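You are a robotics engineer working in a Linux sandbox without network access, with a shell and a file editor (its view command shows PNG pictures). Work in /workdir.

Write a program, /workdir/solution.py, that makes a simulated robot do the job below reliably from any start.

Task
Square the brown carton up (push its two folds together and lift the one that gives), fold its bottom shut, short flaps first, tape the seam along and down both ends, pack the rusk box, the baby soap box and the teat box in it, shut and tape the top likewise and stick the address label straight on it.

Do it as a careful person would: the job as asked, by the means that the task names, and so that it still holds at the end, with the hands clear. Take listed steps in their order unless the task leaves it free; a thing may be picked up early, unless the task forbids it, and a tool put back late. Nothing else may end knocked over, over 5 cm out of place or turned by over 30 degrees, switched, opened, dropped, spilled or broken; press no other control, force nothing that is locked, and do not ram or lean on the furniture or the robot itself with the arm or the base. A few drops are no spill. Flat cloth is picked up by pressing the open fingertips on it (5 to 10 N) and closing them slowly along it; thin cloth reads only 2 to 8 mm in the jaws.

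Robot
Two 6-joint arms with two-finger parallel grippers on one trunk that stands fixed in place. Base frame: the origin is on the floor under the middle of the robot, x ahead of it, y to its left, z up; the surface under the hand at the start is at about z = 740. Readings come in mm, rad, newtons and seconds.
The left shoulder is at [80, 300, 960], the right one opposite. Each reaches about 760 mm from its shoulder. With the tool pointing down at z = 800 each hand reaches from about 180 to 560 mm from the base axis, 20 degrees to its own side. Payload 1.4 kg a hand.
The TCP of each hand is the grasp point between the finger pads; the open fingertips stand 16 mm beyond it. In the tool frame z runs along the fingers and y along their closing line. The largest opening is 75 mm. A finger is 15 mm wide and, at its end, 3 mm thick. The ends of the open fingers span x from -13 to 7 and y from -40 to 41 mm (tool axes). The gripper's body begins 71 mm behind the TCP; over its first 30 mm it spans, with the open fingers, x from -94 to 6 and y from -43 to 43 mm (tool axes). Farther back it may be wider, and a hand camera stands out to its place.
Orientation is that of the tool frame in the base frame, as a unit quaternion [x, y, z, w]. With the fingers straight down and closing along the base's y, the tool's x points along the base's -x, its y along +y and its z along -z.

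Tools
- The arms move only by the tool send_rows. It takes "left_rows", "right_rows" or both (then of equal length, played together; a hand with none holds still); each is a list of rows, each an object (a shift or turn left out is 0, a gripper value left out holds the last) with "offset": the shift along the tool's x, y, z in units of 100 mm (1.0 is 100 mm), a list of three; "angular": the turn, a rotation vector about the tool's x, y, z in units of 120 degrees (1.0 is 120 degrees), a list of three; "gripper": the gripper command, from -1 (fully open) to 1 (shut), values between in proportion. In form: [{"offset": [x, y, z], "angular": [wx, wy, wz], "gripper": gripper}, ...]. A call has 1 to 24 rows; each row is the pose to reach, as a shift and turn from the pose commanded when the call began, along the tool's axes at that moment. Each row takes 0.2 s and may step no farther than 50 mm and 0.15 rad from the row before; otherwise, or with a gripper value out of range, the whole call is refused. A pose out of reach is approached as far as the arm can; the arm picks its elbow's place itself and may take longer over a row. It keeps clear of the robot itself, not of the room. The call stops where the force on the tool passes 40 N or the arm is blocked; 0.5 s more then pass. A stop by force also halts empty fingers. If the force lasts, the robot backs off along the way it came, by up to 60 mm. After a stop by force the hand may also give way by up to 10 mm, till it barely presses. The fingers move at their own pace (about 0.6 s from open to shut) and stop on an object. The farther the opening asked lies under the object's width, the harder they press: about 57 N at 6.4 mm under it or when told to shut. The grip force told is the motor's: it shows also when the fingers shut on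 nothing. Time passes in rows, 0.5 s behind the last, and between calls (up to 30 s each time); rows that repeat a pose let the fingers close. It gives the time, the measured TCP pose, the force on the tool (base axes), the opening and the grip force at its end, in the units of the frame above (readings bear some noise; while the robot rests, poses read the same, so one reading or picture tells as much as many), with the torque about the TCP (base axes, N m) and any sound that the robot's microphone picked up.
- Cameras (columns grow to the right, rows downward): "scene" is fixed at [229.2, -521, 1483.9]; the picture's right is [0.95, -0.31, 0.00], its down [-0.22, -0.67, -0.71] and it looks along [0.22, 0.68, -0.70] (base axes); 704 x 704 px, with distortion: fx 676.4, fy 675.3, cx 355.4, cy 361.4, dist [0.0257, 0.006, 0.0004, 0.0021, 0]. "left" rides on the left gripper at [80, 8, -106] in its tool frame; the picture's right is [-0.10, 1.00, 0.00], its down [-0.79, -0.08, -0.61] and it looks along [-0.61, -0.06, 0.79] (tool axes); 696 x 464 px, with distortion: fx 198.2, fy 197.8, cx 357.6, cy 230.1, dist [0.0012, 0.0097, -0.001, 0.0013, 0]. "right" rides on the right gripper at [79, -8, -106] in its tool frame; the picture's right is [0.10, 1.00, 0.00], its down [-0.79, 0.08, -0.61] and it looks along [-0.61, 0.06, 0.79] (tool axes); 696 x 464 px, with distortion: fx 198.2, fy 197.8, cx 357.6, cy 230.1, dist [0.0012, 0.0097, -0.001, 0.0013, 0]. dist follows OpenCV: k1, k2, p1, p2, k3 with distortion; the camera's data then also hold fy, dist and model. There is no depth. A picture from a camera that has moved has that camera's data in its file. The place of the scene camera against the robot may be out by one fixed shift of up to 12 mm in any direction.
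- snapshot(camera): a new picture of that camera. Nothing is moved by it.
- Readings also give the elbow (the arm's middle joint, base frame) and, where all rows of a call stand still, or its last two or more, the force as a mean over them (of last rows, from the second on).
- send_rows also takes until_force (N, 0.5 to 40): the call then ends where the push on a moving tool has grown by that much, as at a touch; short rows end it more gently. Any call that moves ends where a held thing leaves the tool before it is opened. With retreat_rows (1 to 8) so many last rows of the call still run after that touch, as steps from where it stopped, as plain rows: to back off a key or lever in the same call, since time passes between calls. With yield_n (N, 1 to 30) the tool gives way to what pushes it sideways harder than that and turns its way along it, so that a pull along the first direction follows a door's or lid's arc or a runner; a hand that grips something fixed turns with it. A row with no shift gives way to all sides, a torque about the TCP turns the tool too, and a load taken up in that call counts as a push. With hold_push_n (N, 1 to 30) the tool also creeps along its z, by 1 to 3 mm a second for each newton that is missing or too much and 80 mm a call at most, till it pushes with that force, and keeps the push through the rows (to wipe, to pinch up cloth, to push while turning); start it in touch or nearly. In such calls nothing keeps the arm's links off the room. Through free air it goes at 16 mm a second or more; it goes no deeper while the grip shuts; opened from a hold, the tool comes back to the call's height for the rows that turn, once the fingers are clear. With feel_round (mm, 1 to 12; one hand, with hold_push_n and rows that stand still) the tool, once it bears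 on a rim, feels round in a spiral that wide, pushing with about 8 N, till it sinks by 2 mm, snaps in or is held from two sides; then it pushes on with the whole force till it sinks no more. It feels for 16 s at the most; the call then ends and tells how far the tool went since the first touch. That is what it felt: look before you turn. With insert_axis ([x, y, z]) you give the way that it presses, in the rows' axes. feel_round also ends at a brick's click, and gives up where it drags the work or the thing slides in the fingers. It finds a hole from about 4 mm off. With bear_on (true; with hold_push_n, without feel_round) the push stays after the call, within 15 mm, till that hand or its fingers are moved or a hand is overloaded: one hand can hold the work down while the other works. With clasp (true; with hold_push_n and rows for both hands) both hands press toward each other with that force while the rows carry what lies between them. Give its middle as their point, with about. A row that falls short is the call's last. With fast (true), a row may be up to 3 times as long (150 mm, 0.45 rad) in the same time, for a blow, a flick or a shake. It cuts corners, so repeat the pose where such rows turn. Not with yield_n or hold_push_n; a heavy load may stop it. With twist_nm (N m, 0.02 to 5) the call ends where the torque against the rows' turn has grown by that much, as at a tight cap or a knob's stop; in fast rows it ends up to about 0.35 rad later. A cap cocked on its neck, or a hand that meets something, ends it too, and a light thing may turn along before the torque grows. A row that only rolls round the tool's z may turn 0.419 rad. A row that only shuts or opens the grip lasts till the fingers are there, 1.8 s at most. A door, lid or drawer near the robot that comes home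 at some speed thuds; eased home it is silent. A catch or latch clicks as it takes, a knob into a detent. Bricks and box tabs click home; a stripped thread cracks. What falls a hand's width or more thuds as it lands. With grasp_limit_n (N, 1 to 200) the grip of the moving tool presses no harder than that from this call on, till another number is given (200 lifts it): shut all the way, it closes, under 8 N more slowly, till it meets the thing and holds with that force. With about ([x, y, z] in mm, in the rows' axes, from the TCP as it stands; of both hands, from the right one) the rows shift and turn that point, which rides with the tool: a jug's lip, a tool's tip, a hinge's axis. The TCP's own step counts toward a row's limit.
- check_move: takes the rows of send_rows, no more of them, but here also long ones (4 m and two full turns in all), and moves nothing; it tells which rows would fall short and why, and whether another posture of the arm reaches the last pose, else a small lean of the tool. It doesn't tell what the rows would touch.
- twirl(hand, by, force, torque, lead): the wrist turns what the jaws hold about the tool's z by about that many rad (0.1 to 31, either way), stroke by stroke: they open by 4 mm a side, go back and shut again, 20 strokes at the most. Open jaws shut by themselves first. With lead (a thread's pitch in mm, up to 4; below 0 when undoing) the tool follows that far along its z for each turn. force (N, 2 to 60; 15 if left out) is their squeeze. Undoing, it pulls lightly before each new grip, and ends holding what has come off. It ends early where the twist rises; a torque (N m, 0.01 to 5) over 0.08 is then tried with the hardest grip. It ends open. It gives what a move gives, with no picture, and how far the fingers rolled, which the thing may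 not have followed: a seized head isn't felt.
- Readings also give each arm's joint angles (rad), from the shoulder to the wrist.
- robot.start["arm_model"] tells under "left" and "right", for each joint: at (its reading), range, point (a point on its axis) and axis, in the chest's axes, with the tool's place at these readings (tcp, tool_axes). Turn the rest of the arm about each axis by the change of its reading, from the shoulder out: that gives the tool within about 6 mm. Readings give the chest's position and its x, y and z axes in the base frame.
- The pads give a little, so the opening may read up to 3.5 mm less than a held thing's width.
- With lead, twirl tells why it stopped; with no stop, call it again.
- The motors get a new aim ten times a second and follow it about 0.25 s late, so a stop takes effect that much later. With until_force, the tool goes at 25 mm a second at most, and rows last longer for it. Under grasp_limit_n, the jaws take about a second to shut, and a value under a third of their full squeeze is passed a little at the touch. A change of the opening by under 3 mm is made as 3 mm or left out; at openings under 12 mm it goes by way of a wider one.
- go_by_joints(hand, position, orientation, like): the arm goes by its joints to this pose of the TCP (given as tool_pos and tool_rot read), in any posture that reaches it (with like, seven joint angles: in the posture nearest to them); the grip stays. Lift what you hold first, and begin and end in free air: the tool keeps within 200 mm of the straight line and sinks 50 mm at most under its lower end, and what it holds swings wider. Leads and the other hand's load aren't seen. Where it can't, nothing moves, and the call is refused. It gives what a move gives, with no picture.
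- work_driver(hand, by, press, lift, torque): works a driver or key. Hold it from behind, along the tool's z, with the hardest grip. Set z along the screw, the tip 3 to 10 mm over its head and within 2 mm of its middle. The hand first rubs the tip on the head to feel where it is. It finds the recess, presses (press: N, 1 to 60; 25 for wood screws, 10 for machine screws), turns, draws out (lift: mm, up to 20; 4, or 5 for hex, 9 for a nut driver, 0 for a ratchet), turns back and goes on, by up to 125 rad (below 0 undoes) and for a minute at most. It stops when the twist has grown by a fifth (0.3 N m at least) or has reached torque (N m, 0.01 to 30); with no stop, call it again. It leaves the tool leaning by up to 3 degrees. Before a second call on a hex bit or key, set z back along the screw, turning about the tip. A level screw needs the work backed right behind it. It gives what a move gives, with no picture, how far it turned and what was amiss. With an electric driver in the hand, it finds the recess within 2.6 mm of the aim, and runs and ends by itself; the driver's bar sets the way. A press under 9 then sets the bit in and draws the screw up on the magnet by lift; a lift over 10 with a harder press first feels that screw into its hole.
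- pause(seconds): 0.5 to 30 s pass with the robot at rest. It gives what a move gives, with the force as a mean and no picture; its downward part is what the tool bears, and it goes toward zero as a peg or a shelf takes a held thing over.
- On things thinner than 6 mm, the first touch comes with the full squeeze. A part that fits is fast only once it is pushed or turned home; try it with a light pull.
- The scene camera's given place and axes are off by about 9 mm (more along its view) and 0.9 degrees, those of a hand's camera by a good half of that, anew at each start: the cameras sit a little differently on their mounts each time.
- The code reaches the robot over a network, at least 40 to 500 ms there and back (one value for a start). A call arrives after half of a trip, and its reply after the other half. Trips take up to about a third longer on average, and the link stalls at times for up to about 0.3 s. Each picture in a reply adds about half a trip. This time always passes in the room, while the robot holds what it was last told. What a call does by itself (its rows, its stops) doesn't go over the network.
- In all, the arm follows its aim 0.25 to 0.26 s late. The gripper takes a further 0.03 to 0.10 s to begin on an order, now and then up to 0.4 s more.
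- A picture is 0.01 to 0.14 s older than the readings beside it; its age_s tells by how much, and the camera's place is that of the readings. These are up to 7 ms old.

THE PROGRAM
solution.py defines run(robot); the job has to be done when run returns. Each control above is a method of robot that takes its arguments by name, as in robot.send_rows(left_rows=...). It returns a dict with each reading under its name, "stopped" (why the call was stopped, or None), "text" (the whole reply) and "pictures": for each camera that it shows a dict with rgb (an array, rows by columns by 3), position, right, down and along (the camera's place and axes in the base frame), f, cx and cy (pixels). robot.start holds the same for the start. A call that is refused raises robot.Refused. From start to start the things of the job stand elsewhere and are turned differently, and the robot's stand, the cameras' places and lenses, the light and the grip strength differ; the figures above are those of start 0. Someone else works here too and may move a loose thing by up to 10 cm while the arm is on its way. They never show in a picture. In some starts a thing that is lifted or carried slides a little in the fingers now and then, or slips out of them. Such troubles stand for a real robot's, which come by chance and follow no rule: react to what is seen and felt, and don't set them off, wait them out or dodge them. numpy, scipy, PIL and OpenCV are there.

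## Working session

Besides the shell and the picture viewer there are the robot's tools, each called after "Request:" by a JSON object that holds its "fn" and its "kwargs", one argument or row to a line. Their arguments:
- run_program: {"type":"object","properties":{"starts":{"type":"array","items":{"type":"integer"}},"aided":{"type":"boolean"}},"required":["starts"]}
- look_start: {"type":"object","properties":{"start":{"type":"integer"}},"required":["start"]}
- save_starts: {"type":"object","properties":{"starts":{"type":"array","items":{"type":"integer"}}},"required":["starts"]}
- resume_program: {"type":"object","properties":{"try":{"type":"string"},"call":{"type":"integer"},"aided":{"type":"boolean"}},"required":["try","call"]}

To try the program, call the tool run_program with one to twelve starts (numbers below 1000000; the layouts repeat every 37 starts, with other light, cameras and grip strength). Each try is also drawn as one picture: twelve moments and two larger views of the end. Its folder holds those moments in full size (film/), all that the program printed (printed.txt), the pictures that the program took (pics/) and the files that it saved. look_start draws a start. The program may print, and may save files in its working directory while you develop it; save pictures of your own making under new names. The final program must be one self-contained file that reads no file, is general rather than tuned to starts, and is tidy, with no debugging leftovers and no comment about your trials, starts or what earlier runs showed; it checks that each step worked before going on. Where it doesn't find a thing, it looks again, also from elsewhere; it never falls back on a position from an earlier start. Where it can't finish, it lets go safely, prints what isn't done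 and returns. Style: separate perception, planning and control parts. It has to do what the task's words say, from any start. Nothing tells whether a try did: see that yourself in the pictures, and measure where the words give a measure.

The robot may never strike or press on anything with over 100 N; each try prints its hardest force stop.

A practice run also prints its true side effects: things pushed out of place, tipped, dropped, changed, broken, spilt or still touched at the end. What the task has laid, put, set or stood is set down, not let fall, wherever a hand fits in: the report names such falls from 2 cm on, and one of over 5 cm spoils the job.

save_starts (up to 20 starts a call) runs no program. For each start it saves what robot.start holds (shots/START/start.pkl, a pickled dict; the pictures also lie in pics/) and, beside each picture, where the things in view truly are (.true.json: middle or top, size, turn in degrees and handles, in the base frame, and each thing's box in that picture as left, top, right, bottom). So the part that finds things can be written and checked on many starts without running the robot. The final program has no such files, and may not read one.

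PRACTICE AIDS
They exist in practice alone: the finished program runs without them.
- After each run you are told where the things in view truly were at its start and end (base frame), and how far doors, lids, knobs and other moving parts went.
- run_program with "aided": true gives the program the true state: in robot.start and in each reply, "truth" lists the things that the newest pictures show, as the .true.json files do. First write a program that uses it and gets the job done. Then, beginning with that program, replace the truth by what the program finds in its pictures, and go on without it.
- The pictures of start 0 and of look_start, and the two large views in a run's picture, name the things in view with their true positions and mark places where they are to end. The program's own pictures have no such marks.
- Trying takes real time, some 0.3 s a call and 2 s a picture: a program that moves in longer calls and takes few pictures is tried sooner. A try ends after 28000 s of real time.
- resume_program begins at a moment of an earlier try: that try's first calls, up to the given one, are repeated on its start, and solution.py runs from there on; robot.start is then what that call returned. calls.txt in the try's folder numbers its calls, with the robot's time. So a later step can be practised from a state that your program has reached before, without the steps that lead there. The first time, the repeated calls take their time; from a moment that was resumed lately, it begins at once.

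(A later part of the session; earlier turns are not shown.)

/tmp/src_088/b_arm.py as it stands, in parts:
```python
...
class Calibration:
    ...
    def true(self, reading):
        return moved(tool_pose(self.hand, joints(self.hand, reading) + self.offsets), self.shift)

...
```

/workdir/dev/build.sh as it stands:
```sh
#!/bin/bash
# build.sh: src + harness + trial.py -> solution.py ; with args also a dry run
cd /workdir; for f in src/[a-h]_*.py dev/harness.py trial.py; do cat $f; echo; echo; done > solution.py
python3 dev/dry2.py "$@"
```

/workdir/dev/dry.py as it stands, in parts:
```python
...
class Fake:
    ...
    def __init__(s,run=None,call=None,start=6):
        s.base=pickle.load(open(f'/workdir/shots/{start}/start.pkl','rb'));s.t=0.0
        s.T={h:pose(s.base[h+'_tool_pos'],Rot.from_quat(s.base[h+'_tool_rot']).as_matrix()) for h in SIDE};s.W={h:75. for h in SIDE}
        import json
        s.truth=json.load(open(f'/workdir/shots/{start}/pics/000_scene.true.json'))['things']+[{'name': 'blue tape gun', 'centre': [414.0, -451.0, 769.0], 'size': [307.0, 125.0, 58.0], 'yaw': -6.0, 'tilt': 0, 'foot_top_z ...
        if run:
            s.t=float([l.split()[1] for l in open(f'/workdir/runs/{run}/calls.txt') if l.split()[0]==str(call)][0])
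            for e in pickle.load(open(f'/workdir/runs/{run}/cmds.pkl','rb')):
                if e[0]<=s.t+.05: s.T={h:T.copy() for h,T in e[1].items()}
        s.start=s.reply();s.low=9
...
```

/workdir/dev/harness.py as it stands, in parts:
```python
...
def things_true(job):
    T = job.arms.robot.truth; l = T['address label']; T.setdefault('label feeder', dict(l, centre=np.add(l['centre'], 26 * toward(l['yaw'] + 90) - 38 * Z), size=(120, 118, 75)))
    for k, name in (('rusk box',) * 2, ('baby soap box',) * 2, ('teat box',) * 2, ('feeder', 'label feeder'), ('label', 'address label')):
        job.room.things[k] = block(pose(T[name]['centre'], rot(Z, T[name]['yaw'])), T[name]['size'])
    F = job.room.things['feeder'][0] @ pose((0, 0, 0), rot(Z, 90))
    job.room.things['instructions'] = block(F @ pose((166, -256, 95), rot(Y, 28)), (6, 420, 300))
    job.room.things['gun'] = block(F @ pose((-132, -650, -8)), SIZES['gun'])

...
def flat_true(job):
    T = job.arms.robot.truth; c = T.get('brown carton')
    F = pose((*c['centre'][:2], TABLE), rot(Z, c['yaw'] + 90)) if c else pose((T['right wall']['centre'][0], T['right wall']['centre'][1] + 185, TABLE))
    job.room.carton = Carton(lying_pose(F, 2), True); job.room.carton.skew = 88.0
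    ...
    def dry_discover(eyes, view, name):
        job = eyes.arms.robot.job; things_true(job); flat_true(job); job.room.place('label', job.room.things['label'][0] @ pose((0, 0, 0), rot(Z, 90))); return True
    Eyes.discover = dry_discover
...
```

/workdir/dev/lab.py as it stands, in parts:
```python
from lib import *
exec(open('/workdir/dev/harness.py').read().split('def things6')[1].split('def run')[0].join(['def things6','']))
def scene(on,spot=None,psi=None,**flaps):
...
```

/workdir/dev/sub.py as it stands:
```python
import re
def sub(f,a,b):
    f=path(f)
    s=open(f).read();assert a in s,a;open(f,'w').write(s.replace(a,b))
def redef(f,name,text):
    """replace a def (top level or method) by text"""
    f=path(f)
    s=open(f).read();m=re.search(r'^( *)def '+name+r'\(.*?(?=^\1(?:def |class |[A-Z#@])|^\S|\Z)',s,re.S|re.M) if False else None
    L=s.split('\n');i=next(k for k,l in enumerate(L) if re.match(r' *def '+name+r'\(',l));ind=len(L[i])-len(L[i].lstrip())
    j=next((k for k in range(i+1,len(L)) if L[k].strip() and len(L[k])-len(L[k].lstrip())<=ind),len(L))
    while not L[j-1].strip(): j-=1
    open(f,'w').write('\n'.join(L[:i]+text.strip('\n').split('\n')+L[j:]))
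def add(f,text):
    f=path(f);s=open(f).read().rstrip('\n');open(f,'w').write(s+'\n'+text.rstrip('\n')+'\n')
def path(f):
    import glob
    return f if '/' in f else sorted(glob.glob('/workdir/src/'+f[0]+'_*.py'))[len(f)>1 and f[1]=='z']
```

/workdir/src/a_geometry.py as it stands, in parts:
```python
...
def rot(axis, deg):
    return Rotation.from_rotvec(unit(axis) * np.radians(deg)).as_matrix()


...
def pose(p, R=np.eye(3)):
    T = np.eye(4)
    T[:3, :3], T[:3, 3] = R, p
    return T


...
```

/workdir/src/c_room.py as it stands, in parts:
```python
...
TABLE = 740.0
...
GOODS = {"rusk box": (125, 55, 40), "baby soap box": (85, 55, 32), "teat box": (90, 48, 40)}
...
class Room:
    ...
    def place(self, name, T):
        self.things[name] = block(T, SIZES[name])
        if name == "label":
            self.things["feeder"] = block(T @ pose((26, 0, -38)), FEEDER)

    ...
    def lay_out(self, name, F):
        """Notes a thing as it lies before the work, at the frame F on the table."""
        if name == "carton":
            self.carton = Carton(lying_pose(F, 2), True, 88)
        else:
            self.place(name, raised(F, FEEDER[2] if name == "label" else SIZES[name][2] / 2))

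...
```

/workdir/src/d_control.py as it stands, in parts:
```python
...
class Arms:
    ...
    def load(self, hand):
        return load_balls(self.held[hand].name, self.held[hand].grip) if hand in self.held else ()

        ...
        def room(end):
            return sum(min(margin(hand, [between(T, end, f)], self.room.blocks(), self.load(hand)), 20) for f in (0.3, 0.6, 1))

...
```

```bash
cd /workdir && cat dev/dry2.py dev/lib.py dev/logs.sh; cat src/c_room.py src/d_control.py
```

```text
"""dry run of solution.py with ideal kinematics; prints warnings (-v: whole log)"""
import sys,os,pickle,runpy,json,re,time; sys.path.insert(0,'/workdir/dev')
from dry import *
m=re.search(r"^[^#\n]*begin\(robot, *'(\w+_start(\d+))', *(\d+)",open('/workdir/trial.py').read(),re.M)
start=int(m.group(2)) if m else int(os.environ.get('S',6))
os.makedirs('/tmp/dry',exist_ok=True);os.chdir('/tmp/dry');f=Fake(start=start%37)
if m: f.t=float([l.split()[1] for l in open(f'/workdir/runs/{m.group(1)}/calls.txt') if l.split()[0]==m.group(3)][0]);f.start=f.reply()
t0=time.time();runpy.run_path('/workdir/solution.py')['run'](f)
seen={}
for l in open('log.txt'):
    if l.startswith('  !'):
        _,where,m,w=l.split(None,3);d=seen.setdefault(where,{'m':9});d['m']=min(d['m'],float(m[1:]))
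        for k,v in eval(w).items():
            if '-a' in sys.argv or not re.search('short|long|carton|gun|table',k): d[k]=min(d.get(k,99),v)
    elif '-v' in sys.argv or not l.startswith('['): print(l.rstrip())
for k,d in seen.items():
    if len(d)>1 or d['m']<.08: print('!',k,d)
print('dry t',round(f.t),'cpu',round(time.time()-t0,1))
import glob
for _f in sorted(glob.glob('/workdir/src/[a-h]_*.py')): exec(compile(open(_f).read(),_f,'exec'))
np.set_printoptions(precision=1,suppress=True,linewidth=200)
def clear(hand,T,blocks,other=None,opening=0,oo=0,load=None,ignore=()):
    o=OTHER[hand];To=other if other is not None else pose((250,420*SIDE[o],1000),down(0))
    b=hand_balls(opening);b=b if load is None else np.vstack([b,load])
    c=Clearance(hand,b,{k:v for k,v in blocks.items() if k not in ignore},arm_balls(o,joints(o,To),hand_balls(oo)))
    d=c(joints(hand,T))[0];i=d.argmin();return round(float(d[i])),c.names[i]
#!/bin/bash
# logs.sh [RUN]: logs of all starts of a run, sightings of one picture on one line
n=${1:-$(ls /workdir/runs | sort -V | tail -1 | cut -d_ -f1)}
for d in /workdir/runs/${n}_start*; do echo "# $(basename $d)"; awk '{ if ($1 ~ /^@/ && $1==p) {$1="";$2="";$3=""; sub(/^ +/,""); printf " | %s",$0} else {printf "\n%s",$0; p=$1} } END {print ""}' $d/log.txt | grep -v '^$' | grep -E "${2:-.}"; tail -4 $d/printed.txt; done
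# -------------------------------------------- room model and path planning

TABLE = 740.0
HALF_LENGTH, HALF_WIDTH, HALF_HEIGHT, CARD, FLAP = 110.0, 75.0, 50.5, 3.5, 76.0
SIDES = {"near short": -X, "far short": X, "near long": -Y, "far long": Y}
CARTON_PARTS = ("carton", *SIDES)
GOODS = {"rusk box": (125, 55, 40), "baby soap box": (85, 55, 32), "teat box": (90, 48, 40)}
THINGS = (*GOODS, "label", "gun", "carton")
SIZES = {**GOODS, "gun": (307, 125, 58), "label": (114, 76, 0.2), "stuck label": (114, 76, 0.2)}
FEEDER = (118, 120, 75)


def load_balls(name, grip):
    """A carried thing as rows of x, y, z and radius in the tool frame; grip is the hand's pose in the thing's frame."""
    if name == "label":
        balls = [(6, 0, -27, 45), (32, 0, -42, 40)]
    elif name == "gun":
        balls = [(x, -17, 0, 17) for x in np.linspace(-137, -20, 6)] + [(141.5, -50.5, z, 12) for z in (-14, 0, 14)]
        outline = [*circle((38, 11, 0), 52)[::2, :2], (38, 11), (130, -25), (90, -40)]
        balls += [(x, y, z, 0) for x, y in outline for z in (-27, 27)] + [(-40, -25, -27, 0), (-40, 15, -27, 0)]
    else:
        balls = np.array([(x, y, -1, 0) for x in (-1, 0, 1) for y in (-1, 1)]) * (*GOODS[name], 0) / 2
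    return np.array([(*app(inv(grip), ball[:3]), ball[3]) for ball in balls])


def block(T, size):
    return T, np.asarray(size, float) / 2


# The fixed parts of the workplace, in the frame of the label as it waits on its feeder.
FITTINGS = {"instructions": block(pose((194, -295, 57), rot(Y, 28)), (4, 500, 300)),
            "worktop": block(pose((-640, 590, 0)), (640, 600, 180)),
            "corner shelf": block(pose((100, 600, 225)), (360, 420, 50)),
            "shelves": block(pose((100, 0, 900)), (360, 1800, 600))}
TABLE_EDGE = -320


def flap_frame(C, side, deg, end=1):
    """A flap's frame: x along its hinge, y to its free edge, z out of its outer face."""
    n = SIDES[side]
    half, inset = (HALF_LENGTH, CARD) if n[0] else (HALF_WIDTH, 0)
    y, z = end * Z * cosd(deg) - n * sind(deg), n * cosd(deg) + end * Z * sind(deg)
    return C @ pose(n * (half + CARD / 2) + Z * end * (HALF_HEIGHT - inset), frame(z, np.cross(y, z)))


def lying_pose(F, deg):
    """The carton on its front wall, opened by deg; F lies under that wall's middle, with x toward the top."""
    return F @ pose((0, -HALF_WIDTH * cosd(deg), CARD + HALF_WIDTH * sind(deg)), frame(-X, -Y))


def shadow(T):
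    """The level frame on the table under a pose."""
    return pose((*T[:2, 3], TABLE), rot(Z, heading(T[:3, 0])))


class Carton:
    """The erected carton: x along its length, z out of the end that is being worked on."""

    def __init__(self, T, other_end_open, skew=0.0):
        self.pose = T
        self.skew = skew        # how far the short walls are turned clockwise from square
        self.flaps = dict.fromkeys(SIDES, 0.0)
        self.other_end_open, self.taped = other_end_open, False

    def squared_about(self, side):
        """The pose of a square carton that shares this wall."""
        wall, turn = SIDES[side] * (HALF_LENGTH, HALF_WIDTH, 0), rot(Z, -self.skew)
        return self.pose @ (pose(wall, turn) @ pose(-wall) if "short" in side else pose(turn @ wall - wall))

    def nudged(self, change):
        """A copy with changes to its pose (six numbers), its skew and its four flaps."""
        other = Carton(nudged(self.pose, change), self.other_end_open, self.skew + change[6])
        other.flaps = {side: deg + more for (side, deg), more in zip(self.flaps.items(), change[7:])}
        return other

    def panels(self):
        """Each wall and each flap as a thin block."""
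        panels = []
        for side, n in SIDES.items():
            C = self.squared_about(side)
            distance, half = (HALF_LENGTH, HALF_WIDTH) if n[0] else (HALF_WIDTH, HALF_LENGTH)
            panels.append(block(C @ pose(n * (distance + CARD / 2), frame(n, Z)), (2 * HALF_HEIGHT, 2 * half, CARD)))
            for F in flap_frame(C, side, self.flaps[side]), flap_frame(C, side, 0 if self.other_end_open else 90, -1):
                panels.append(block(F @ pose(Y * FLAP / 2), (2 * half - 8 * abs(n[0]), FLAP, CARD)))
        return panels

    def blocks(self):
        below = FLAP if self.other_end_open else CARD
        half = HALF_LENGTH + HALF_WIDTH * abs(sind(self.skew)) + CARD, HALF_WIDTH * cosd(self.skew) + CARD, HALF_HEIGHT
        parts = {"carton": block(self.pose @ pose(-Z * below / 2), 2 * np.array(half) + Z * below)}
        for side, deg in self.flaps.items():
            width = 2 * (HALF_WIDTH if SIDES[side][0] else HALF_LENGTH)
            parts[side] = block(flap_frame(self.squared_about(side), side, deg) @ pose(Y * FLAP / 2), (width, FLAP, CARD))
        return parts


class Room:
    """What stands in the arms' way, as blocks (pose, half size) by name."""

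    def __init__(self):
        self.things = {"table": block(pose((500, 0, TABLE - 50)), (2000, 2000, 100)),
                       "stand": block(pose((45, 0, 820)), (246, 866, 80)),
                       "mast": block(pose((-62, 0, 1200)), (80, 80, 700))}
        self.carton = None

    def place(self, name, T):
        self.things[name] = block(T, SIZES[name])
        if name == "label":
            self.things["feeder"] = block(T @ pose((26, 0, -38)), FEEDER)

    def furnish(self):
        self.things.update({part: (self.things["label"][0] @ at, half) for part, (at, half) in FITTINGS.items()})

    def lay_out(self, name, F):
        """Notes a thing as it lies before the work, at the frame F on the table."""
        if name == "carton":
            self.carton = Carton(lying_pose(F, 2), True, 88)
        else:
            self.place(name, raised(F, FEEDER[2] if name == "label" else SIZES[name][2] / 2))

    def take_out(self, name):
        if name == "carton":
            self.carton = None
        for part in (name, "feeder") if name == "label" else (name,):
            self.things.pop(part, None)

    def blocks(self, but=()):
        blocks = {**self.things, **(self.carton.blocks() if self.carton else {})}
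        return {name: b for name, b in blocks.items() if name not in but}


class Obstacles:
    """Tells for points how far they are from each of some blocks."""

    def __init__(self, blocks):
        frames = np.array([inv(T) for T, _ in blocks.values()], np.float32)
        self.axes = frames[:, :3, :3].reshape(-1, 3).T
        self.origins = frames[:, :3, 3].ravel()
        self.halves = np.array([half for _, half in blocks.values()], np.float32).ravel()

    def __call__(self, points):
        beyond = np.abs(points.astype(np.float32) @ self.axes + self.origins) - self.halves
        a, b, c = beyond[:, 0::3], beyond[:, 1::3], beyond[:, 2::3]
        inside = np.minimum(np.maximum(np.maximum(a, b), c), 0)
        return np.sqrt(np.maximum(a, 0) ** 2 + np.maximum(b, 0) ** 2 + np.maximum(c, 0) ** 2) + inside


class Clearance:
    """Distances of one arm, with what it holds, from each block and from the other arm."""

    def __init__(self, hand, tool_balls, blocks, other_arm):
        self.hand, self.tool_balls, self.obstacles, self.other_arm = hand, tool_balls, Obstacles(blocks), other_arm
        self.names = [*blocks, "other arm"]
        self.wanted = np.array([22] * len(blocks) + [40])       # the distances to keep in free air

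    def __call__(self, q):
        centres, radii = arm_balls(self.hand, q, self.tool_balls)
        flat = centres.reshape(-1, 3)
        to_arm = (cdist(flat, self.other_arm[0][0]) - self.other_arm[1]).min(1) - 10
        return (np.c_[self.obstacles(flat), to_arm].reshape(len(centres), len(radii), -1) - radii[:, None]).min(1)


def margin(hand, poses, blocks, load=(), opening=20):
    """The least room (mm) that these poses of a hand leave to the blocks and to the joints' limits."""
    centres, radii = arm_balls(hand, [joints(hand, T) for T in poses], np.array([*hand_balls(opening), *load]))
    room = Obstacles(blocks)(centres.reshape(-1, 3)).min(1).reshape(len(poses), -1) - radii
    return min(room.min(), 120 * min(leeway(hand, T) for T in poses))


LATTICE = np.mgrid[-1:1:9j, -1:1:9j, -1:1:7j].reshape(3, -1).T


def distance(one, blocks):
    """How far one block is from the nearest of the others."""
    return Obstacles(blocks)(app(one[0], LATTICE * one[1])).min()


JOINT_WEIGHT = np.array([450, 450, 380, 240, 180, 110.0])       # mm of motion per rad
RANDOM = np.random.default_rng(0)


def stride(hand, A, B):
    return np.linalg.norm((joints(hand, A) - joints(hand, B)) * JOINT_WEIGHT)


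def plan_path(clearance, start, goal, tries=500):
    """Joint waypoints from start to goal that keep the wanted distance from everything, less near the ends."""
    ends = np.array([start, goal])
    at_ends = clearance(ends) - 1.5

    def length(a, b):
        return np.linalg.norm((a - b) * JOINT_WEIGHT, axis=-1)

    def free(a, b):
        line = np.linspace(a, b, int(length(a, b) / 18) + 2)
        need = np.minimum(clearance.wanted, (at_ends[:, None] + 0.12 * length(line, ends[:, None])[..., None]).min(0))
        return all((clearance(line[i::4]) >= need[i::4]).all() for i in range(min(4, len(line))))

    if free(start, goal):
        return [start, goal]
    trees = [[[start]], [[goal]]]
    for i in range(tries):
        grown, met = trees[i % 2], trees[1 - i % 2]
        aim = start + (goal - start) * RANDOM.random() + RANDOM.normal(size=6) * (60 + i / 2) / JOINT_WEIGHT
        aim = np.clip(aim, np.minimum(ends.min(0), EASY_LOW - 0.1), np.maximum(ends.max(0), EASY_HIGH + 0.1))
        branch = min(grown, key=lambda path: length(path[-1], aim))
        step = branch[-1] + (aim - branch[-1]) * min(1, RANDOM.uniform(40, 200) / length(branch[-1], aim))
        if not free(branch[-1], step):
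            continue
        grown.append(branch + [step])
        nearest = min(met, key=lambda path: length(path[-1], step))
        if free(step, nearest[-1]):
            path = grown[-1] + nearest[::-1]
            return shortened(path[::-1] if i % 2 else path, free)
    raise Trouble(f"no free way for the {clearance.hand} arm")


def shortened(path, free):
    kept, i = [path[0]], 0
    while i < len(path) - 1:
        i = next(j for j in range(len(path) - 1, i, -1) if j == i + 1 or free(path[i], path[j]))
        kept.append(path[i])
    return kept
# ----------------------------------------------------------------- control

PARKED = {LEFT: pose((330, 330, 960), down(0)), RIGHT: pose((380, -380, 930), down(0))}
MOST_WIND_UP = np.array([7, 7, 5, 2.8, 2.8, 1.0]) / JOINT_STIFFNESS


class Arms:
    """Moves both arms by poses in the base frame and keeps their readings."""

    def __init__(self, robot, room):
        self.robot, self.room = robot, room
        self.calibration = {hand: Calibration(hand) for hand in HANDS}
        self.reading, self.read, self.angles, self.opening, self.heard = {}, {}, {}, {}, []
        self.adrift = set()
        self.absorb(robot.start)
        self.command, self.aim = dict(self.reading), dict(self.read)
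        self.bias = {hand: np.zeros(6) for hand in HANDS}
        self.held = {}

    def absorb(self, reply):
        for hand in HANDS:
            if hand + "_tool_pos" in reply:
                self.reading[hand] = pose(reply[hand + "_tool_pos"], Rotation.from_quat(reply[hand + "_tool_rot"]).as_matrix())
                self.read[hand] = self.calibration[hand].true(self.reading[hand])
                self.angles[hand], self.opening[hand] = reply[hand + "_joint angles"], reply[hand + "_width"]
        self.heard += [line for line in reply.get("text", "").split("\n") if line.startswith("heard")]
        return reply

    def call(self, control, **arguments):
        try:
            return self.absorb(getattr(self.robot, control)(**arguments))
        except self.robot.Refused as refusal:
            raise Trouble(refusal) from None

    def recalibrate(self, hand, calibration):
        self.calibration[hand] = calibration
        self.read[hand], self.aim[hand] = calibration.true(self.reading[hand]), calibration.true(self.command[hand])

    def rows(self, hand, path, opening):
        rows = []
        for T in path:
            step = inv(self.command[hand]) @ T
            rows.append({"offset": (step[:3, 3] / 100).tolist(), "angular": (rotvec(step[:3, :3]) / np.radians(120)).tolist()})
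            if opening is not None and hand not in self.held:
                rows[-1]["gripper"] = float(np.clip(1 - opening / 37.5, -1, 1))
        return rows

    def play(self, paths, jaws=None, **options):
        """Sends each hand through its poses, one row each, going on after a row that falls only slightly short."""
        commands = {hand: [self.calibration[hand].command(T) for T in path] for hand, path in paths.items()}
        done, count = 0, max(map(len, paths.values()))
        while done < count:
            rows = {hand + "_rows": self.rows(hand, path[done:done + 24], (jaws or {}).get(hand)) for hand, path in commands.items()}
            reply = self.call("send_rows", **rows, **options)
            short = re.search(r"\w+ hand out of reach.*?row (\d+).*?short by ([\d.]+) mm and ([\d.]+) rad", reply["text"])
            stopped = reply["stopped"] or short and (float(short[2]) > 3 or float(short[3]) > 0.06) and short[0]
            done = min(done + (int(short[1]) if short else 24), count)
            for hand in paths:
                self.command[hand] = self.reading[hand] if stopped else commands[hand][done - 1]
                self.aim[hand] = self.read[hand] if stopped else paths[hand][done - 1]
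            if stopped or short:
                self.adrift |= set(paths)
            if stopped:
                raise Trouble(stopped)

    def regain(self, hand):
        """After a stop the commanded pose is known only roughly; an absolute move in free air makes it exact again."""
        if hand in self.adrift:
            T = self.command[hand]
            with suppress(Trouble):
                self.call("go_by_joints", hand=hand, position=T[:3, 3].tolist(), like=list(self.angles[hand]),
                          orientation=Rotation.from_matrix(T[:3, :3]).as_quat().tolist())
                self.adrift.remove(hand)
            log('regain', hand, hand in self.adrift, change_from(T, self.reading[hand]).round(1))

    def lines(self, goals, step=25, turn=0.12, jaws=None, **options):
        """Straight moves of one hand or both through their lists of poses."""
        goals = {hand: [self.aim[hand]] + (way if isinstance(way, list) else [way]) for hand, way in goals.items()}
        paths = {hand: [] for hand in goals}
        for i in range(1, max(map(len, goals.values()))):
            legs = {hand: (way[min(i, len(way)) - 1], way[min(i, len(way) - 1)]) for hand, way in goals.items()}
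            count = 1 + int(max(max(np.divide(gap(*leg), (step, turn))) for leg in legs.values()))
            for hand, leg in legs.items():
                paths[hand] += [between(*leg, (k + 1) / count) for k in range(count)]
        self.play(paths, jaws, **options)

    def line(self, hand, way, jaws=None, **options):
        self.lines({hand: way}, jaws={hand: jaws}, **options)

    def grip(self, hand, opening, **options):
        self.play({hand: [self.aim[hand]]}, {hand: opening}, **options)

    def take_up(self, hand, name, grip):
        """Notes that a thing now goes with a hand; grip is the hand's pose in the thing's frame."""
        self.held[hand] = SimpleNamespace(name=name, grip=grip, origin=self.room.things.pop(name)[0], width=self.opening[hand])

    def load(self, hand):
        return load_balls(self.held[hand].name, self.held[hand].grip) if hand in self.held else ()

    def clearance(self, hand, opening=0):
        other = OTHER[hand]
        balls = {h: np.array([*hand_balls(max(self.opening[h], opening * (h == hand))), *self.load(h)]) for h in HANDS}
        return Clearance(hand, balls[hand], self.room.blocks(), arm_balls(other, joints(other, self.read[other]), balls[other]))

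    def travel(self, hand, T, jaws=None, step=40, turn=0.14):
        """Takes a hand to a pose through free air, round whatever is in the way."""
        if leeway(hand, T) < 0:
            raise Trouble(f"out of the {hand} arm's reach")
        self.regain(hand)
        if near(self.aim[hand], T, 1, 0.01):
            return
        way = plan_path(self.clearance(hand, jaws or 0), joints(hand, self.aim[hand]), joints(hand, T))
        path = []
        for a, b in zip(way, way[1:]):
            probe = tool_pose(hand, np.linspace(a, b, 11))
            count = 1 + int(10 * max(max(np.divide(gap(A, B), (step, turn))) for A, B in zip(probe, probe[1:])))
            path += [*tool_pose(hand, np.linspace(a, b, count + 1)), tool_pose(hand, b)][1:]
        self.bias[hand] = np.zeros(6)
        self.play({hand: path[:-1]}, {hand: jaws})
        self.regain(hand)

    def park(self, hand):
        self.travel(hand, PARKED[hand], jaws=0)

    def withdraw(self, hand):
        """Takes a hand out of touch, along its fingers or upward, whichever leaves it more room."""
        def room(end):
            return sum(min(margin(hand, [between(T, end, f)], self.room.blocks(), self.load(hand)), 20) for f in (0.3, 0.6, 1))

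        T = self.read[hand]
        best = max((T, backed(T, 45), raised(T, 45), raised(backed(T, 30), 30)), key=room)
        self.line(hand, [T, T, best], jaws=max(self.opening[hand], 20), step=8)

    def leaning(self, hand, T, loads=()):
        """The aim that puts the soft arm at T while it exerts the loads."""
        q = joints(hand, T)
        if leeway(hand, T) < -0.1:
            raise Trouble(f"out of the {hand} arm's reach")
        return tool_pose(hand, q + np.clip(wind_up(hand, q, loads) + self.bias[hand], -MOST_WIND_UP, MOST_WIND_UP))

    def servo(self, hand, T, loads=(), along=None, within=4.0, tries=2, step=6, turn=0.06):
        """Moves to T under the expected loads and makes up for what the joints give way; tells the miss."""
        for _ in range(tries):
            self.lines({hand: self.leaning(hand, T, loads), **(along or {})}, step, turn)
            error = joints(hand, T) - joints(hand, self.read[hand])
            self.bias[hand] = np.clip(self.bias[hand] + 0.7 * error, -MOST_WIND_UP, MOST_WIND_UP)
            miss = np.linalg.norm(tip_of(T) - tip_of(self.read[hand]))
            if miss < within:
                break
        return miss

    def settle(self, hand, T):
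        """Moves to T in free air and makes up for the height that the joints' friction leaves it off."""
        self.line(hand, T, step=5)
        for _ in range(3):
            miss = T[2, 3] - self.read[hand][2, 3]
            if abs(miss) > 0.7:
                self.line(hand, raised(self.aim[hand], miss))

    def feel_down(self, hand, T):
        """Presses lightly on what is thought to lie under the tool at T; tells how much higher it is."""
        for depth in (5, 10, 15):
            self.line(hand, raised(T, -depth), step=5)
            found = tip_of(self.read[hand])[2] - tip_of(T)[2]
            if found + depth > 3.5:
                break
        return found

    def lift(self, hand, height):
        self.line(hand, eased(hand, raised(self.aim[hand], height)), step=15)

    def lower(self, hand, T):
        """Goes down to T, but no farther than till what the hand holds bears on something."""
        start = self.aim[hand]
        depth = start[2, 3] - T[2, 3]
        for height in [h for h in (40, 32, 24, 16, 8) if h < depth - 4] + [0]:
            self.line(hand, between(T, start, height / depth), step=10)
            if self.read[hand][2, 3] > self.aim[hand][2, 3] + 5:
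                break
        log('lowered', height, round(self.read[hand][2, 3] - self.aim[hand][2, 3], 1))

    def picture(self, camera):
        return self.call("snapshot", camera=camera)["pictures"][camera]
```

```bash
cd /workdir && python3 - <<'E'
import sys; sys.path.insert(0,'/workdir/dev')
from sub import *
sub('/workdir/dev/harness.py',"""job = eyes.arms.robot.job; things_true(job); flat_true(job); job.room.place('label', job.room.things['label'][0] @ pose((0, 0, 0), rot(Z, 90))); return True""",
"""r = eyes.room; T = eyes.arms.robot.truth; at = lambda t, d=0: pose((*t['centre'][:2], TABLE), rot(Z, t['yaw'] + d)); F = at(T['brown carton'], 90)
        r.lay_out(name, F if name == 'carton' else at(T['address label'], 90) if name == 'label' else at(T[name]) if name in GOODS else F @ pose((63, -443, 0), rot(Z, 12))); return True""")
sub('/workdir/dev/dry.py',"""s.truth=json.load(open(f'/workdir/shots/{start}/pics/000_scene.true.json'))['things']+""","""s.truth=[t for c in ('left','right','scene') for t in json.load(open(f'/workdir/shots/{start}/pics/000_{c}.true.json'))['things']]+""")
E
(S=11 dev/build.sh > /tmp/d11.txt 2>&1; cat /tmp/d11.txt | cut -c1-220)
```

```text
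place clos [435,-45] 138 [35,124,28,17,53]
place pack [360,-42] 185 [22,72]
place clos [465,-72] 133 [67,136,13,30,72]
place gun_ [400,-440] 85 [24,85,47]
== find the things: call 40 t 87
== make room: call 40 t 87
table 740.0
table 741.0
== square the carton up: call 66 t 149
== stand it on its top: call 74 t 168
lowered 0 -0.0
== fetch the tape gun: call 90 t 192
== short: call 135 t 265
== fold the bottom: call 154 t 304
hub 0.0
lowered 0 0.0
== tape the bottom: call 220 t 431
== turn the carton over: call 256 t 496
pick rusk box (0, 0, 0) 25
lowered 0 0.0
== pack the rusk box: call 273 t 527
pick baby soap box (0, 0, 12) 22
lowered 0 0.0
== pack the baby soap box: call 292 t 557
pick teat box (0, 0, 0) 25
lowered 0 0.0
== pack the teat box: call 308 t 586
== short: call 355 t 667
== fold the top: call 374 t 707
hub 0.0
lowered 0 0.0
== tape the top: call 439 t 832
== take the label: call 446 t 848
== stick the label on: call 469 t 889
lowered 0 0.0
== put the tape gun back: call 486 t 917
! reach_for:1510 {'m': 0.21, 'l:baby soap box': 7}
! shut_on:1518 {'m': 0.39, 'l:baby soap box': 7}
! let_go:1532 {'m': 0.39, 'l:rusk box': -9, 'l:baby soap box': -13, 'l:teat box': -14}
! carry:1698 {'m': 0.03}
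! roll_tape:1806 {'m': 0.11, 'r:other arm': 1}
! roll_over_edge:1820 {'m': 0.37, 'r:other arm': -6}
! stow:1925 {'m': 0.33, 'l:rusk box': 2}
! stow:1928 {'m': 0.17, 'l:rusk box': -3, 'l:baby soap box': -3, 'l:teat box': -2}
! take_label:1972 {'m': 0.7, 'l:label': 0}
! stick_label:1984 {'m': 0.53, 'l:other arm': 6}
dry t 917 cpu 21.3
```

```bash
cd /workdir && cat src/e_vision.py
```

```text
# -------------------------------------------------------------- perception

class View:
    """A hand camera's picture of a target point, with the balls that cover the robot as it then stood."""

    def __init__(self, picture, hand, reading, balls, target):
        self.rgb, self.hand, self.reading, self.balls, self.target = picture["rgb"], hand, reading, balls, target
        self.tone = cv2.GaussianBlur(np.log(self.rgb.astype(np.float32) + 20), (0, 0), 0.7)
        self.given = self.camera = pose(picture["position"], frame(picture["along"], picture["right"]))
        self.focal, self.middle = (picture["f"], picture.get("fy", picture["f"])), (picture["cx"], picture["cy"])
        self.distortion = picture.get("dist", np.zeros(5))

    def nudged(self, change):
        other = copy.copy(self)
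        other.camera = nudged(self.camera, change)
        return other

    def pixels(self, points):
        x, y, depth = np.moveaxis(app(inv(self.camera), points), -1, 0)
        x, y = np.clip([x, y] / np.maximum(depth, 0.001), -3, 3)
        k1, k2, p1, p2, k3 = self.distortion
        r = x * x + y * y
        radial = 1 + r * (k1 + r * (k2 + r * k3))
        bent = [x * radial + 2 * p1 * x * y + p2 * (r + 2 * x * x), y * radial + p1 * (r + 2 * y * y) + 2 * p2 * x * y]
        return np.stack(bent, -1) * self.focal + self.middle

    def shows(self, points, blocks):
        """Which points are in the picture and behind neither the robot nor these blocks."""
        pixels = self.pixels(points)
        seen = ((pixels > 6) & (pixels < np.subtract(self.rgb.shape[1::-1], 7))).all(1)
        seen[seen] = in_sight(self.camera[:3, 3], points[seen], blocks, self.balls)
        return seen

    def sample(self, image, pixels):
        return cv2.remap(image, pixels.astype(np.float32), None, cv2.INTER_LINEAR, borderMode=cv2.BORDER_REPLICATE)

    def edge_profiles(self, ends, reach):
        """For pieces of line (pixels): their normals, and how clear an edge runs along each at each sideways offset."""
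        normals = unit(ends[:, 1] - ends[:, 0]) @ [[0, 1], [-1, 0]]
        spots = np.linspace(ends[:, 0], ends[:, 1], 15, axis=1)[:, 1::2]
        pixels = spots[:, :, None] + normals[:, None, None] * np.arange(-reach - 1, reach + 1.1, 0.5)[:, None]
        tones = self.sample(self.tone, pixels.reshape(len(ends), -1, 2)).reshape(*pixels.shape[:3], 3).mean(1)
        steps = tones[:, 4:] - tones[:, :-4]
        steps = np.hypot(steps.mean(-1), 2 * steps.std(-1))
        peaks = steps >= cv2.dilate(steps, np.ones((1, 5)))
        return normals, peaks * steps ** 2 / (steps ** 2 + (0.02 + cv2.blur(steps, (25, 1))) ** 2)


def in_sight(eye, points, blocks, balls):
    centres, radii = balls[0][0] - eye, balls[1]
    along = unit(points - eye) @ centres.T
    nearest = np.clip(along, 0, np.linalg.norm(points - eye, axis=1)[:, None])
    seen = ((centres ** 2).sum(1) + nearest * (nearest - 2 * along) > radii ** 2).all(1)
    for T, half in blocks:
        start, rays = app(inv(T), eye), (points - eye) @ T[:3, :3] + 1e-9
        inner = np.maximum(half - 0.6, 0.01) * np.sign(rays)
        seen &= np.maximum(((-inner - start) / rays).max(1), 0) >= np.minimum(((inner - start) / rays).min(1), 1)
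    return seen


CUBE = np.array([(x, y, z) for x in (-1, 1) for y in (-1, 1) for z in (-1, 1)])
CUBE_EDGES = np.array([(a, b) for a in CUBE for b in CUBE if (a <= b).all() and (b - a).sum() == 2])


def edges_of(blocks):
    """The blocks' edges as pairs of ends, but for the very short ones."""
    return np.concatenate([app(T, CUBE_EDGES[(CUBE_EDGES[:, 1] - CUBE_EDGES[:, 0]) @ half > 5] * half) for T, half in blocks])


def pieces_of(lines, counts):
    """Cuts lines into so many pieces each."""
    index = np.arange(counts.sum()) - np.repeat(counts.cumsum() - counts, counts)
    parts = (index[:, None] + (0, 1)) / np.repeat(counts, counts)[:, None]
    a, b = np.repeat(lines, counts, axis=0).transpose(1, 0, 2)
    return a[:, None] + (b - a)[:, None] * parts[..., None]


def fit_round(view, shape, screens, root, state, scatter):
    """One search for the state that lays a shape's lines on the picture's edges.

    root @ state gives the shape's numbers and, last, the camera's six; a priori the state is standard normal.
    The search starts from states strewn by 'scatter'.  It tells the best, its information matrix and its quality.
    """
    def projected(s):
        return view.nudged(root[-6:] @ s).pixels(pieces_of(shape(root[:-6] @ s)[0], counts))

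    lines, blocks = shape(root[:-6] @ state)
    counts = 1 + (np.linalg.norm(lines[:, 1] - lines[:, 0], axis=1) / 16).astype(int)
    ends = projected(state)
    lengths = np.linalg.norm(ends[:, 1] - ends[:, 0], axis=1)
    used = view.nudged(root[-6:] @ state).shows(pieces_of(lines, counts).mean(1), blocks + screens) & (lengths > 1)
    if used.sum() < 8:
        return state, np.eye(len(state)), 0.0
    shifts = np.stack([(projected(state + step) - ends)[used].mean(1) * 100 for step in np.eye(len(state)) / 100], -1)
    reach = int(8 + min(2.5 * scatter * np.median(np.linalg.norm(shifts, axis=-1)), 50))
    normals, edges = view.edge_profiles(ends[used], reach)
    slopes, worth = (shifts * normals[..., None]).sum(1), np.minimum(lengths[used] / 8, 1)
    rows, grid = np.arange(len(edges)), np.arange(-reach, reach + 0.1, 0.5)
    moves = np.random.default_rng(0).normal(size=(6 * reach - 47, len(state))) * scatter
    moves[0] = 0
    for width in np.geomspace(1 + reach / 10, 1, 10):
        kernel = np.exp(-((grid[:, None] - grid) / width) ** 2 / 2)
        mass = edges @ kernel + 1e-9
        at = np.clip(np.rint(2 * (moves @ slopes.T + reach)), 0, len(grid) - 1).astype(int)
        weights = (mass / (mass + 0.3))[rows, at] * worth / width ** 2 / 2
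        information = (slopes.T * weights[:, None]) @ slopes + np.eye(len(state))
        pulls = (weights * (edges * grid @ kernel / mass)[rows, at]) @ slopes - state
        moves = np.linalg.solve(information, pulls[..., None])[..., 0]
    beyond_chance = mass - cv2.blur(mass, (25, 1))
    support = beyond_chance[rows, at] @ worth - ((state + moves) ** 2).sum(1) / 6
    best = support.argmax()
    return state + moves[best], information[best], support[best] / (worth.sum() + 2)


def fit(view, shape, screens, doubt):
    """The numbers that lay a shape (a function of them, giving lines and blocks) on the picture, their covariance and quality."""
    values, vectors = np.linalg.eigh(doubt)
    root = (vectors * np.sqrt(np.abs(values)))[:, values > 1e-6]
    state = np.zeros(root.shape[1])
    for scatter in (1, 0.3, 0, 0):
        state, information, quality = fit_round(view, shape, screens, root, state, scatter)
    return root @ state, root @ np.linalg.solve(information, root.T), quality


def grain(image):
    """How clear an edge there is at each pixel, split by its direction into two signed parts."""
    dy, dx = np.gradient(np.atleast_3d(image), axis=(0, 1))
    power = (dx * dx + dy * dy).sum(-1)
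    scale = power + cv2.blur(power, (11, 11)) + 0.0003
    return [cv2.GaussianBlur(part.sum(-1) / scale, (0, 0), 1) for part in (dx * dx - dy * dy, 2 * dx * dy)]


def tinted(tone, tint, brightness):
    hue, saturation, value = cv2.split(cv2.cvtColor(np.exp(tone) - 19, cv2.COLOR_RGB2HSV))
    (mid_hue, hue_range), (pale, strong), dim = tint
    return (abs(wrap(hue - mid_hue)) < hue_range) & (pale <= saturation) & (saturation < strong) & (value > dim * brightness)


def likely_places(view, top, outline, tint, screens, span, turns, cell=3.0):
    """Shifts and turns of a level outline, last known at the pose top, that lay it on edges and on its own colour.

    A thing without a tint is as brown as the table, so for it the edges between browns count most.
    """
    def response(layer, pattern):
        return cv2.filter2D(layer.astype(np.float32), -1, pattern / np.maximum(pattern, 0).sum())[rim:-rim, rim:-rim]

    rim = int(np.linalg.norm(np.vstack(outline), axis=1).max() / cell) + 10
    ticks = np.arange(-span - rim * cell, span + rim * cell, cell)
    shifts = np.stack(np.meshgrid(ticks, ticks, 0.0), -1)[:, :, 0] + (view.target - top[:3, 3]) * (1, 1, 0)
    ground = top[:3, 3] + shifts
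    seen = view.shows(ground.reshape(-1, 3), screens).reshape(ground.shape[:2])
    tone = view.sample(view.tone, view.pixels(ground))
    coloured = seen & tinted(tone, tint or BROWN, np.percentile(view.rgb.max(-1), 70))
    weight = 1 if tint else 0.25 + (cv2.blur(coloured.astype(np.float32), (11, 11)) > 0.75)
    layers = [part * seen * weight for part in grain(tone)]
    scores = []
    for turn in turns:
        mask = np.zeros((2 * rim + 1,) * 2, np.float32)
        for polygon in outline:
            corners = rim + (polygon @ (rot(Z, turn) @ top[:3, :3]).T)[:, :2] / cell
            cv2.fillPoly(mask, [np.rint(16 * corners).astype(np.int32)], 1, shift=4)
        mask = cv2.GaussianBlur(mask, (0, 0), 0.8)
        edges = sum(cv2.filter2D(layer.astype(np.float32), -1, pattern) for layer, pattern in zip(layers, grain(mask)))
        colour = np.maximum(response(coloured, mask - cv2.GaussianBlur(mask, (0, 0), 6)) - 0.15, 0) if tint else 1
        scores.append(edges[rim:-rim, rim:-rim] * colour * (response(seen, mask) > 0.75))
    scores = np.array(scores)
    peaks = np.argwhere((scores == maximum_filter(scores, (3, 9, 9))) & (scores > max(0.4 * scores.max(), 0)))
    best = sorted(peaks, key=lambda at: -scores[tuple(at)])[:5]
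    return [np.r_[shifts[rim + row, rim + column], 0, 0, turns[i]] for i, row, column in best]


GUN_HANDLE, GUN_HUB = (-86.5, -17.5, 1), (37.5, 10, 24.7)
GUN_BLUE = [rectangle(GUN_HANDLE, 131, 26), circle(GUN_HUB, 37)]
GUN_RINGS = np.concatenate([np.stack([ring, np.roll(ring, 1, 0)], 1) for ring in (circle(GUN_HUB, 37), circle(GUN_HUB, 54))])


def rigid_shape(name, T):
    """A function that gives, for a change of a thing's pose, its lines and the blocks of its own that may hide them."""
    def shape(change):
        blocks = [(nudged(T, change) @ at, half) for at, half in parts]
        return np.concatenate([edges_of(blocks), app(nudged(T, change), rings)]), blocks

    parts, rings = [block(np.eye(4), SIZES[name])], np.zeros((0, 2, 3))
    if name == "gun":
        parts, rings = [block(pose(GUN_HANDLE), (129, 21.3, 26))], GUN_RINGS
    if name == "label":
        parts.append(block(pose((30.5, 0, -38.5)), (104, 117, 73)))
    return shape


def carton_shape(carton):
    """The same for the carton, without the hinges of flaps that stand straight and the seams of those that are shut."""
    def shape(change):
        blocks = carton.nudged(change).panels()
        return edges_of(blocks)[plain], blocks

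    ends = app(inv(carton.pose), edges_of(carton.panels()))
    inner = (abs(ends.mean(1)[:, :2]) < (HALF_LENGTH - 8, HALF_WIDTH - 2.5)).all(1)
    plain = np.ones(len(ends), bool)
    for end, straight in (1, max(carton.flaps.values()) < 25), (-1, carton.other_end_open):
        plain &= ~((abs(ends[..., 2] - end * HALF_HEIGHT) < 6).all(1) & (straight | inner))
    return shape


TINTS = {"label": ((0, 181), (0, 0.3), 0.5),            # hue and its range, saturation from and to, least brightness
         "stuck label": ((0, 181), (0, 0.25), 0.5),
         "rusk box": ((30, 12), (0.63, 1), 0.9),
         "baby soap box": ((350, 22), (0.15, 0.5), 0.9),
         "teat box": ((176, 25), (0.22, 1), 0.3),
         "gun": ((216, 16), (0.3, 1), 0.3)}
BROWN = ((29, 14), (0.28, 0.75), 0)
ORANGE = (1, 0, -1)
CAMERA_PLACE, LINE_OF_SIGHT = np.array([80, 0, -106]), rot(Y, -14) @ Z
CAMERA_NOISE = np.array([1.6, 1.6, 1.6, 0.3, 0.3, 0.3])
GOOD_FIT = {"carton": 0.18, "gun": 0.28, "label": 0.33, "stuck label": 0.33, **dict.fromkeys(GOODS, 0.25)}
MOST_TURN = {"gun": 180, **dict.fromkeys(GOODS, 90)}
LEAP_COST = 0.05        # how much better a fit has to be where a thing is not expected
# How far a thing may lie from where it is sought: shift and turn, then a carton's skew and flaps.
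LOOSE = (9, 9, 0, 0, 0, 4)
LYING = (9, 9, 2, 0, 0, 4, 7, 1, 1, 0, 1)
OPEN = (*LOOSE, 5, 3, 3, 3, 3)
AJAR = (5, 5, 0, 0, 0, 2.5, 2, 0, 0, 8, 8)
SHUT = (*LOOSE, 1.5)


class Eyes:
    """Finds things with the hand cameras.  One Kalman filter holds the doubt about them and about both arms."""

    def __init__(self, arms):
        self.arms, self.room = arms, arms.room
        sizes = {LEFT: 15, RIGHT: 15, "carton": 11, **dict.fromkeys(TINTS, 6)}
        self.slots = dict(zip(sizes, np.split(np.arange(sum(sizes.values())), np.cumsum([*sizes.values()]))))
        self.doubt = np.zeros((sum(sizes.values()),) * 2)
        for hand in HANDS:
            self.distrust(hand, Calibration.SPREAD)

    def distrust(self, name, spread):
        slot = self.slots[name]
        self.doubt[slot], self.doubt[:, slot] = 0, 0
        self.doubt[slot[:len(spread)], slot[:len(spread)]] = np.square(spread)

    def view(self, hand, target):
        arms = self.arms
        picture, parts = arms.picture(hand), []
        for h in HANDS:
            balls = hand_balls(arms.opening[h])
            balls[:, 3] = np.maximum(balls[:, 3], 5 - 0.11 * balls[:, 2])
            parts.append(arm_balls(h, joints(h, arms.read[h]), balls[balls[:, 0] < 8] if h == hand else balls))
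        return View(picture, hand, arms.reading[hand], [np.hstack(part) for part in zip(*parts)], target)

    def register(self, view):
        """Places a picture's camera by the newest calibration."""
        view.camera = self.arms.calibration[view.hand].camera(view.reading, view.given)

    def pose_of(self, name):
        return self.room.carton.pose if name == "carton" else self.room.things[name][0]

    def shape(self, name):
        return carton_shape(self.room.carton) if name == "carton" else rigid_shape(name, self.pose_of(name))

    def extent(self, name):
        """Points spread over a thing."""
        points = self.shape(name)(np.zeros(11))[0].reshape(-1, 3)
        return points[np.unique(np.rint(points / 30), axis=0, return_index=True)[1]]

    def screens(self, name):
        """The blocks that may hide a thing."""
        others = [other for other in (*GOODS, "gun", "feeder", "stand") if other != {"label": "feeder"}.get(name, name)]
        carton = self.room.carton.panels() if self.room.carton and name != "carton" else []
        return carton + [self.room.things[other] for other in others if other in self.room.things]

    def places(self, view, name, span, turn):
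        """Changes that take a thing to where the picture seems to show it."""
        if name == "gun":
            top, outline = raised(self.pose_of(name), 18), GUN_BLUE
        else:
            corners = self.shape(name)(np.zeros(11))[0].reshape(-1, 3)
            corners = corners[corners[:, 2] > corners[:, 2].max() - 12]
            middle, size, yaw = cv2.minAreaRect(corners[:, :2].astype(np.float32))
            top, outline = pose((*middle, np.percentile(corners[:, 2], 75)), rot(Z, yaw)), [rectangle(0, *size)]
        return likely_places(view, top, outline, TINTS.get(name), self.screens(name), span,
                             np.arange(-turn, turn + 1, 5 if name == "carton" or turn < 10 else 10))

    def match(self, view, name, span, turn):
        """Fits a thing to a picture, searching so far round its target; tells the quality, the changes and the doubt left."""
        calibration, slot, shape = self.arms.calibration[view.hand], self.slots[name], self.shape(name)
        self.register(view)
        effect = np.zeros((len(slot) + 6, len(self.doubt)))
        effect[:-6, slot] = np.eye(len(slot))
        effect[-6:, self.slots[view.hand]] = np.transpose([
            10 * change_from(view.camera, calibration.nudged(step).camera(view.reading, view.given)) for step in np.eye(15) / 10])
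        prior = effect @ self.doubt @ effect.T + np.diag(np.r_[np.zeros(len(slot)), CAMERA_NOISE ** 2])
        leaps = [np.pad(leap, (0, len(slot) - 6)) for leap in [np.zeros(6)] + (self.places(view, name, span, turn) if span else [])]
        fits = [(*fit(view, lambda change: shape(leap + change), self.screens(name), prior), leap) for leap in leaps]
        change, posterior, quality, leap = max(fits, key=lambda found: found[2] - LEAP_COST * found[3].any())
        sight_note(self, view, name, fits)
        gain = self.doubt @ effect.T @ np.linalg.pinv(prior, 1e-9, hermitian=True)
        changes = gain @ change
        changes[slot] += leap
        return quality - LEAP_COST * leap.any(), changes, self.doubt - gain @ (prior - posterior) @ gain.T

    def sight(self, views, name, span=0, turn=0):
        """Searches pictures for a thing, so far round their targets, and learns from the best fit; tells if it was seen."""
        quality, changes, doubt = max((self.match(view, name, span, turn) for view in views), key=lambda found: found[0])
        if quality < GOOD_FIT[name]:
            return False
        self.doubt = doubt
        for other, slot in self.slots.items():
            if other in HANDS:
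                self.arms.recalibrate(other, self.arms.calibration[other].nudged(changes[slot]))
            elif other == "carton" and self.room.carton:
                vars(self.room.carton).update(vars(self.room.carton.nudged(changes[slot])))
            elif other in self.room.things:
                self.room.place(other, nudged(self.pose_of(other), changes[slot]))
        return True

    def viewpoints(self, hand, points, name, normal):
        """Free and reachable poses from which the hand's camera sees these points well, good and near ones first."""
        def worth(T):
            x, y, z = (app(inv(T), points) - CAMERA_PLACE).T
            eye = app(T, CAMERA_PLACE)
            free = (x < 0.12 * z) & (-x < 0.55 * z + np.minimum(abs(y), 0.5 * z)) & (abs(y) < 1.1 * z)
            return (free * in_sight(eye, points, screens, clearance.other_arm) * (unit(eye - points) @ normal)).mean()

        arms, middle = self.arms, points.mean(0)
        clearance, screens = arms.clearance(hand), self.screens(name)
        least = 190 + 0.7 * np.linalg.norm(points - middle, axis=1).max()
        turns = [aimed(tilt, yaw, roll) for tilt in (6, 20, 34, 48) for yaw in range(-150, 181, 30) for roll in range(-160, 161, 40)]
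        poses = [put(middle, R, CAMERA_PLACE + LINE_OF_SIGHT * distance) for R in turns for distance in (least, least + 80)]
        poses = [(worth(T), T) for T in poses if is_easy(hand, T) and (clearance(joints(hand, T)) > clearance.wanted).all()]
        enough = max([0.2] + [0.85 * value for value, _ in poses])
        poses = [(stride(hand, T, arms.aim[hand]) / 4000 - value, T) for value, T in poses if value > enough]
        return [T for _, T in sorted(poses, key=lambda rated: rated[0])]

    def views(self, hand, points, name, count, here=False, normal=Z):
        """Pictures of these points: the first from near by, each further one from as different a posture as there is."""
        used, middle = [], middle_of(points)
        if here:
            yield self.view(hand, middle)
        poses = self.viewpoints(hand, points, name, normal)
        for _ in poses[:count]:
            used.append(max(poses, key=lambda T: min([stride(hand, T, U) for U in used], default=0)))
            try:
                self.arms.travel(hand, used[-1], jaws=0)
            except Trouble:
                if hand in self.arms.held:
                    raise
            yield self.view(hand, middle)

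    def find(self, name, hand, spread=LOOSE, here=False):
        """Looks round a thing's last place, from several sides till a picture bears out where it is; tells its pose."""
        for view in self.views(hand, self.extent(name), name, 5, here):
            before = self.pose_of(name)
            self.distrust(name, spread)
            seen = self.sight([view], name, 140, MOST_TURN.get(name, 30))
            self.distrust(name, ())
            if seen and near(before, self.pose_of(name), 22, 0.2):
                return self.pose_of(name)
        raise Trouble(f"the {name} is not to be seen")

    def is_in_place(self, name, hand, spread=LOOSE):
        """Tells from one picture, taken where the hand is, whether a thing is still where it was found."""
        self.distrust(name, spread)
        quality, changes, _ = self.match(self.view(hand, middle_of(self.extent(name))), name, 120, 5)
        self.distrust(name, ())
        place_note(self, name, hand, quality, changes[self.slots[name]])
        return DRY or quality > GOOD_FIT[name] and np.linalg.norm(changes[self.slots[name]][:2]) < 10

    def gun_hub(self):
        """The pixels that the blue hub of the held tape gun fills in the right hand's camera."""
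        hub = app(self.arms.read[RIGHT] @ inv(self.arms.held[RIGHT].grip), GUN_HUB)
        view = self.view(RIGHT, hub)
        patches = cv2.connectedComponents((view.tone @ ORANGE < 0.05).astype(np.uint8))[1]
        column, row = view.pixels(hub).astype(int)
        return patches == patches[row, column]

    def sees_tape(self, hand, line, normal):
        """Tells whether the carton is more orange all along a line of its own than beside it."""
        C = self.room.carton.pose
        points = app(C, np.linspace(*line, 12)[:, None] + np.outer((-5, 5, -50, 50), Y) + normal)
        for view in self.views(hand, points.reshape(-1, 3), None, 3, normal=C[:3, :3] @ unit(normal + Z)):
            self.register(view)
            orange = view.sample(view.tone, view.pixels(points)) @ ORANGE
            covered = orange[:, :2].min(1) > np.median(orange[:, 2:]) + 0.1
            tape_note(self, view, orange, covered)
            if DRY or (covered & view.shows(points[:, 0], self.screens(None))).mean() > 0.9:
                return True
        return False

    def discover(self, views, name):
        """Searches pictures for a thing whose place is not yet known."""
        self.room.lay_out(name, pose(TABLE * Z - 500 * X))
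        self.distrust(name, LOOSE)
        if not self.sight(views, name, 230, MOST_TURN.get(name, 60)):
            self.room.take_out(name)
            return False
        for view in views:
            self.sight([view], name)
        return True

    def survey(self):
        """Finds all things, and calibrates each arm by looking at them from several postures."""
        missing = THINGS
        for hand in HANDS[::-1]:
            self.arms.park(hand)
        for count in (1, 3):
            views = []
            for hand, out, aside in ((LEFT, 450, 260), (LEFT, 450, 0), (RIGHT, 400, -130), (RIGHT, 380, -430), (RIGHT, 100, -540)):
                self.arms.park(OTHER[hand])
                views += self.views(hand, np.vstack([circle((out, aside, TABLE), radius) for radius in (100, 200)]), None, count)
            missing = [name for name in missing if not self.discover(views, name)]
            if not missing:
                break
        else:
            raise Trouble("not found: " + ", ".join(missing))
        self.room.furnish()
        for hand in HANDS[::-1]:
            self.arms.park(OTHER[hand])
            for target, count in ("carton", 3), ("label" if hand == LEFT else "gun", 2):
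                for view in self.views(hand, self.extent(target), target, count):
                    for name in THINGS:
                        self.sight([view], name)
        for name in THINGS:
            self.distrust(name, ())
```

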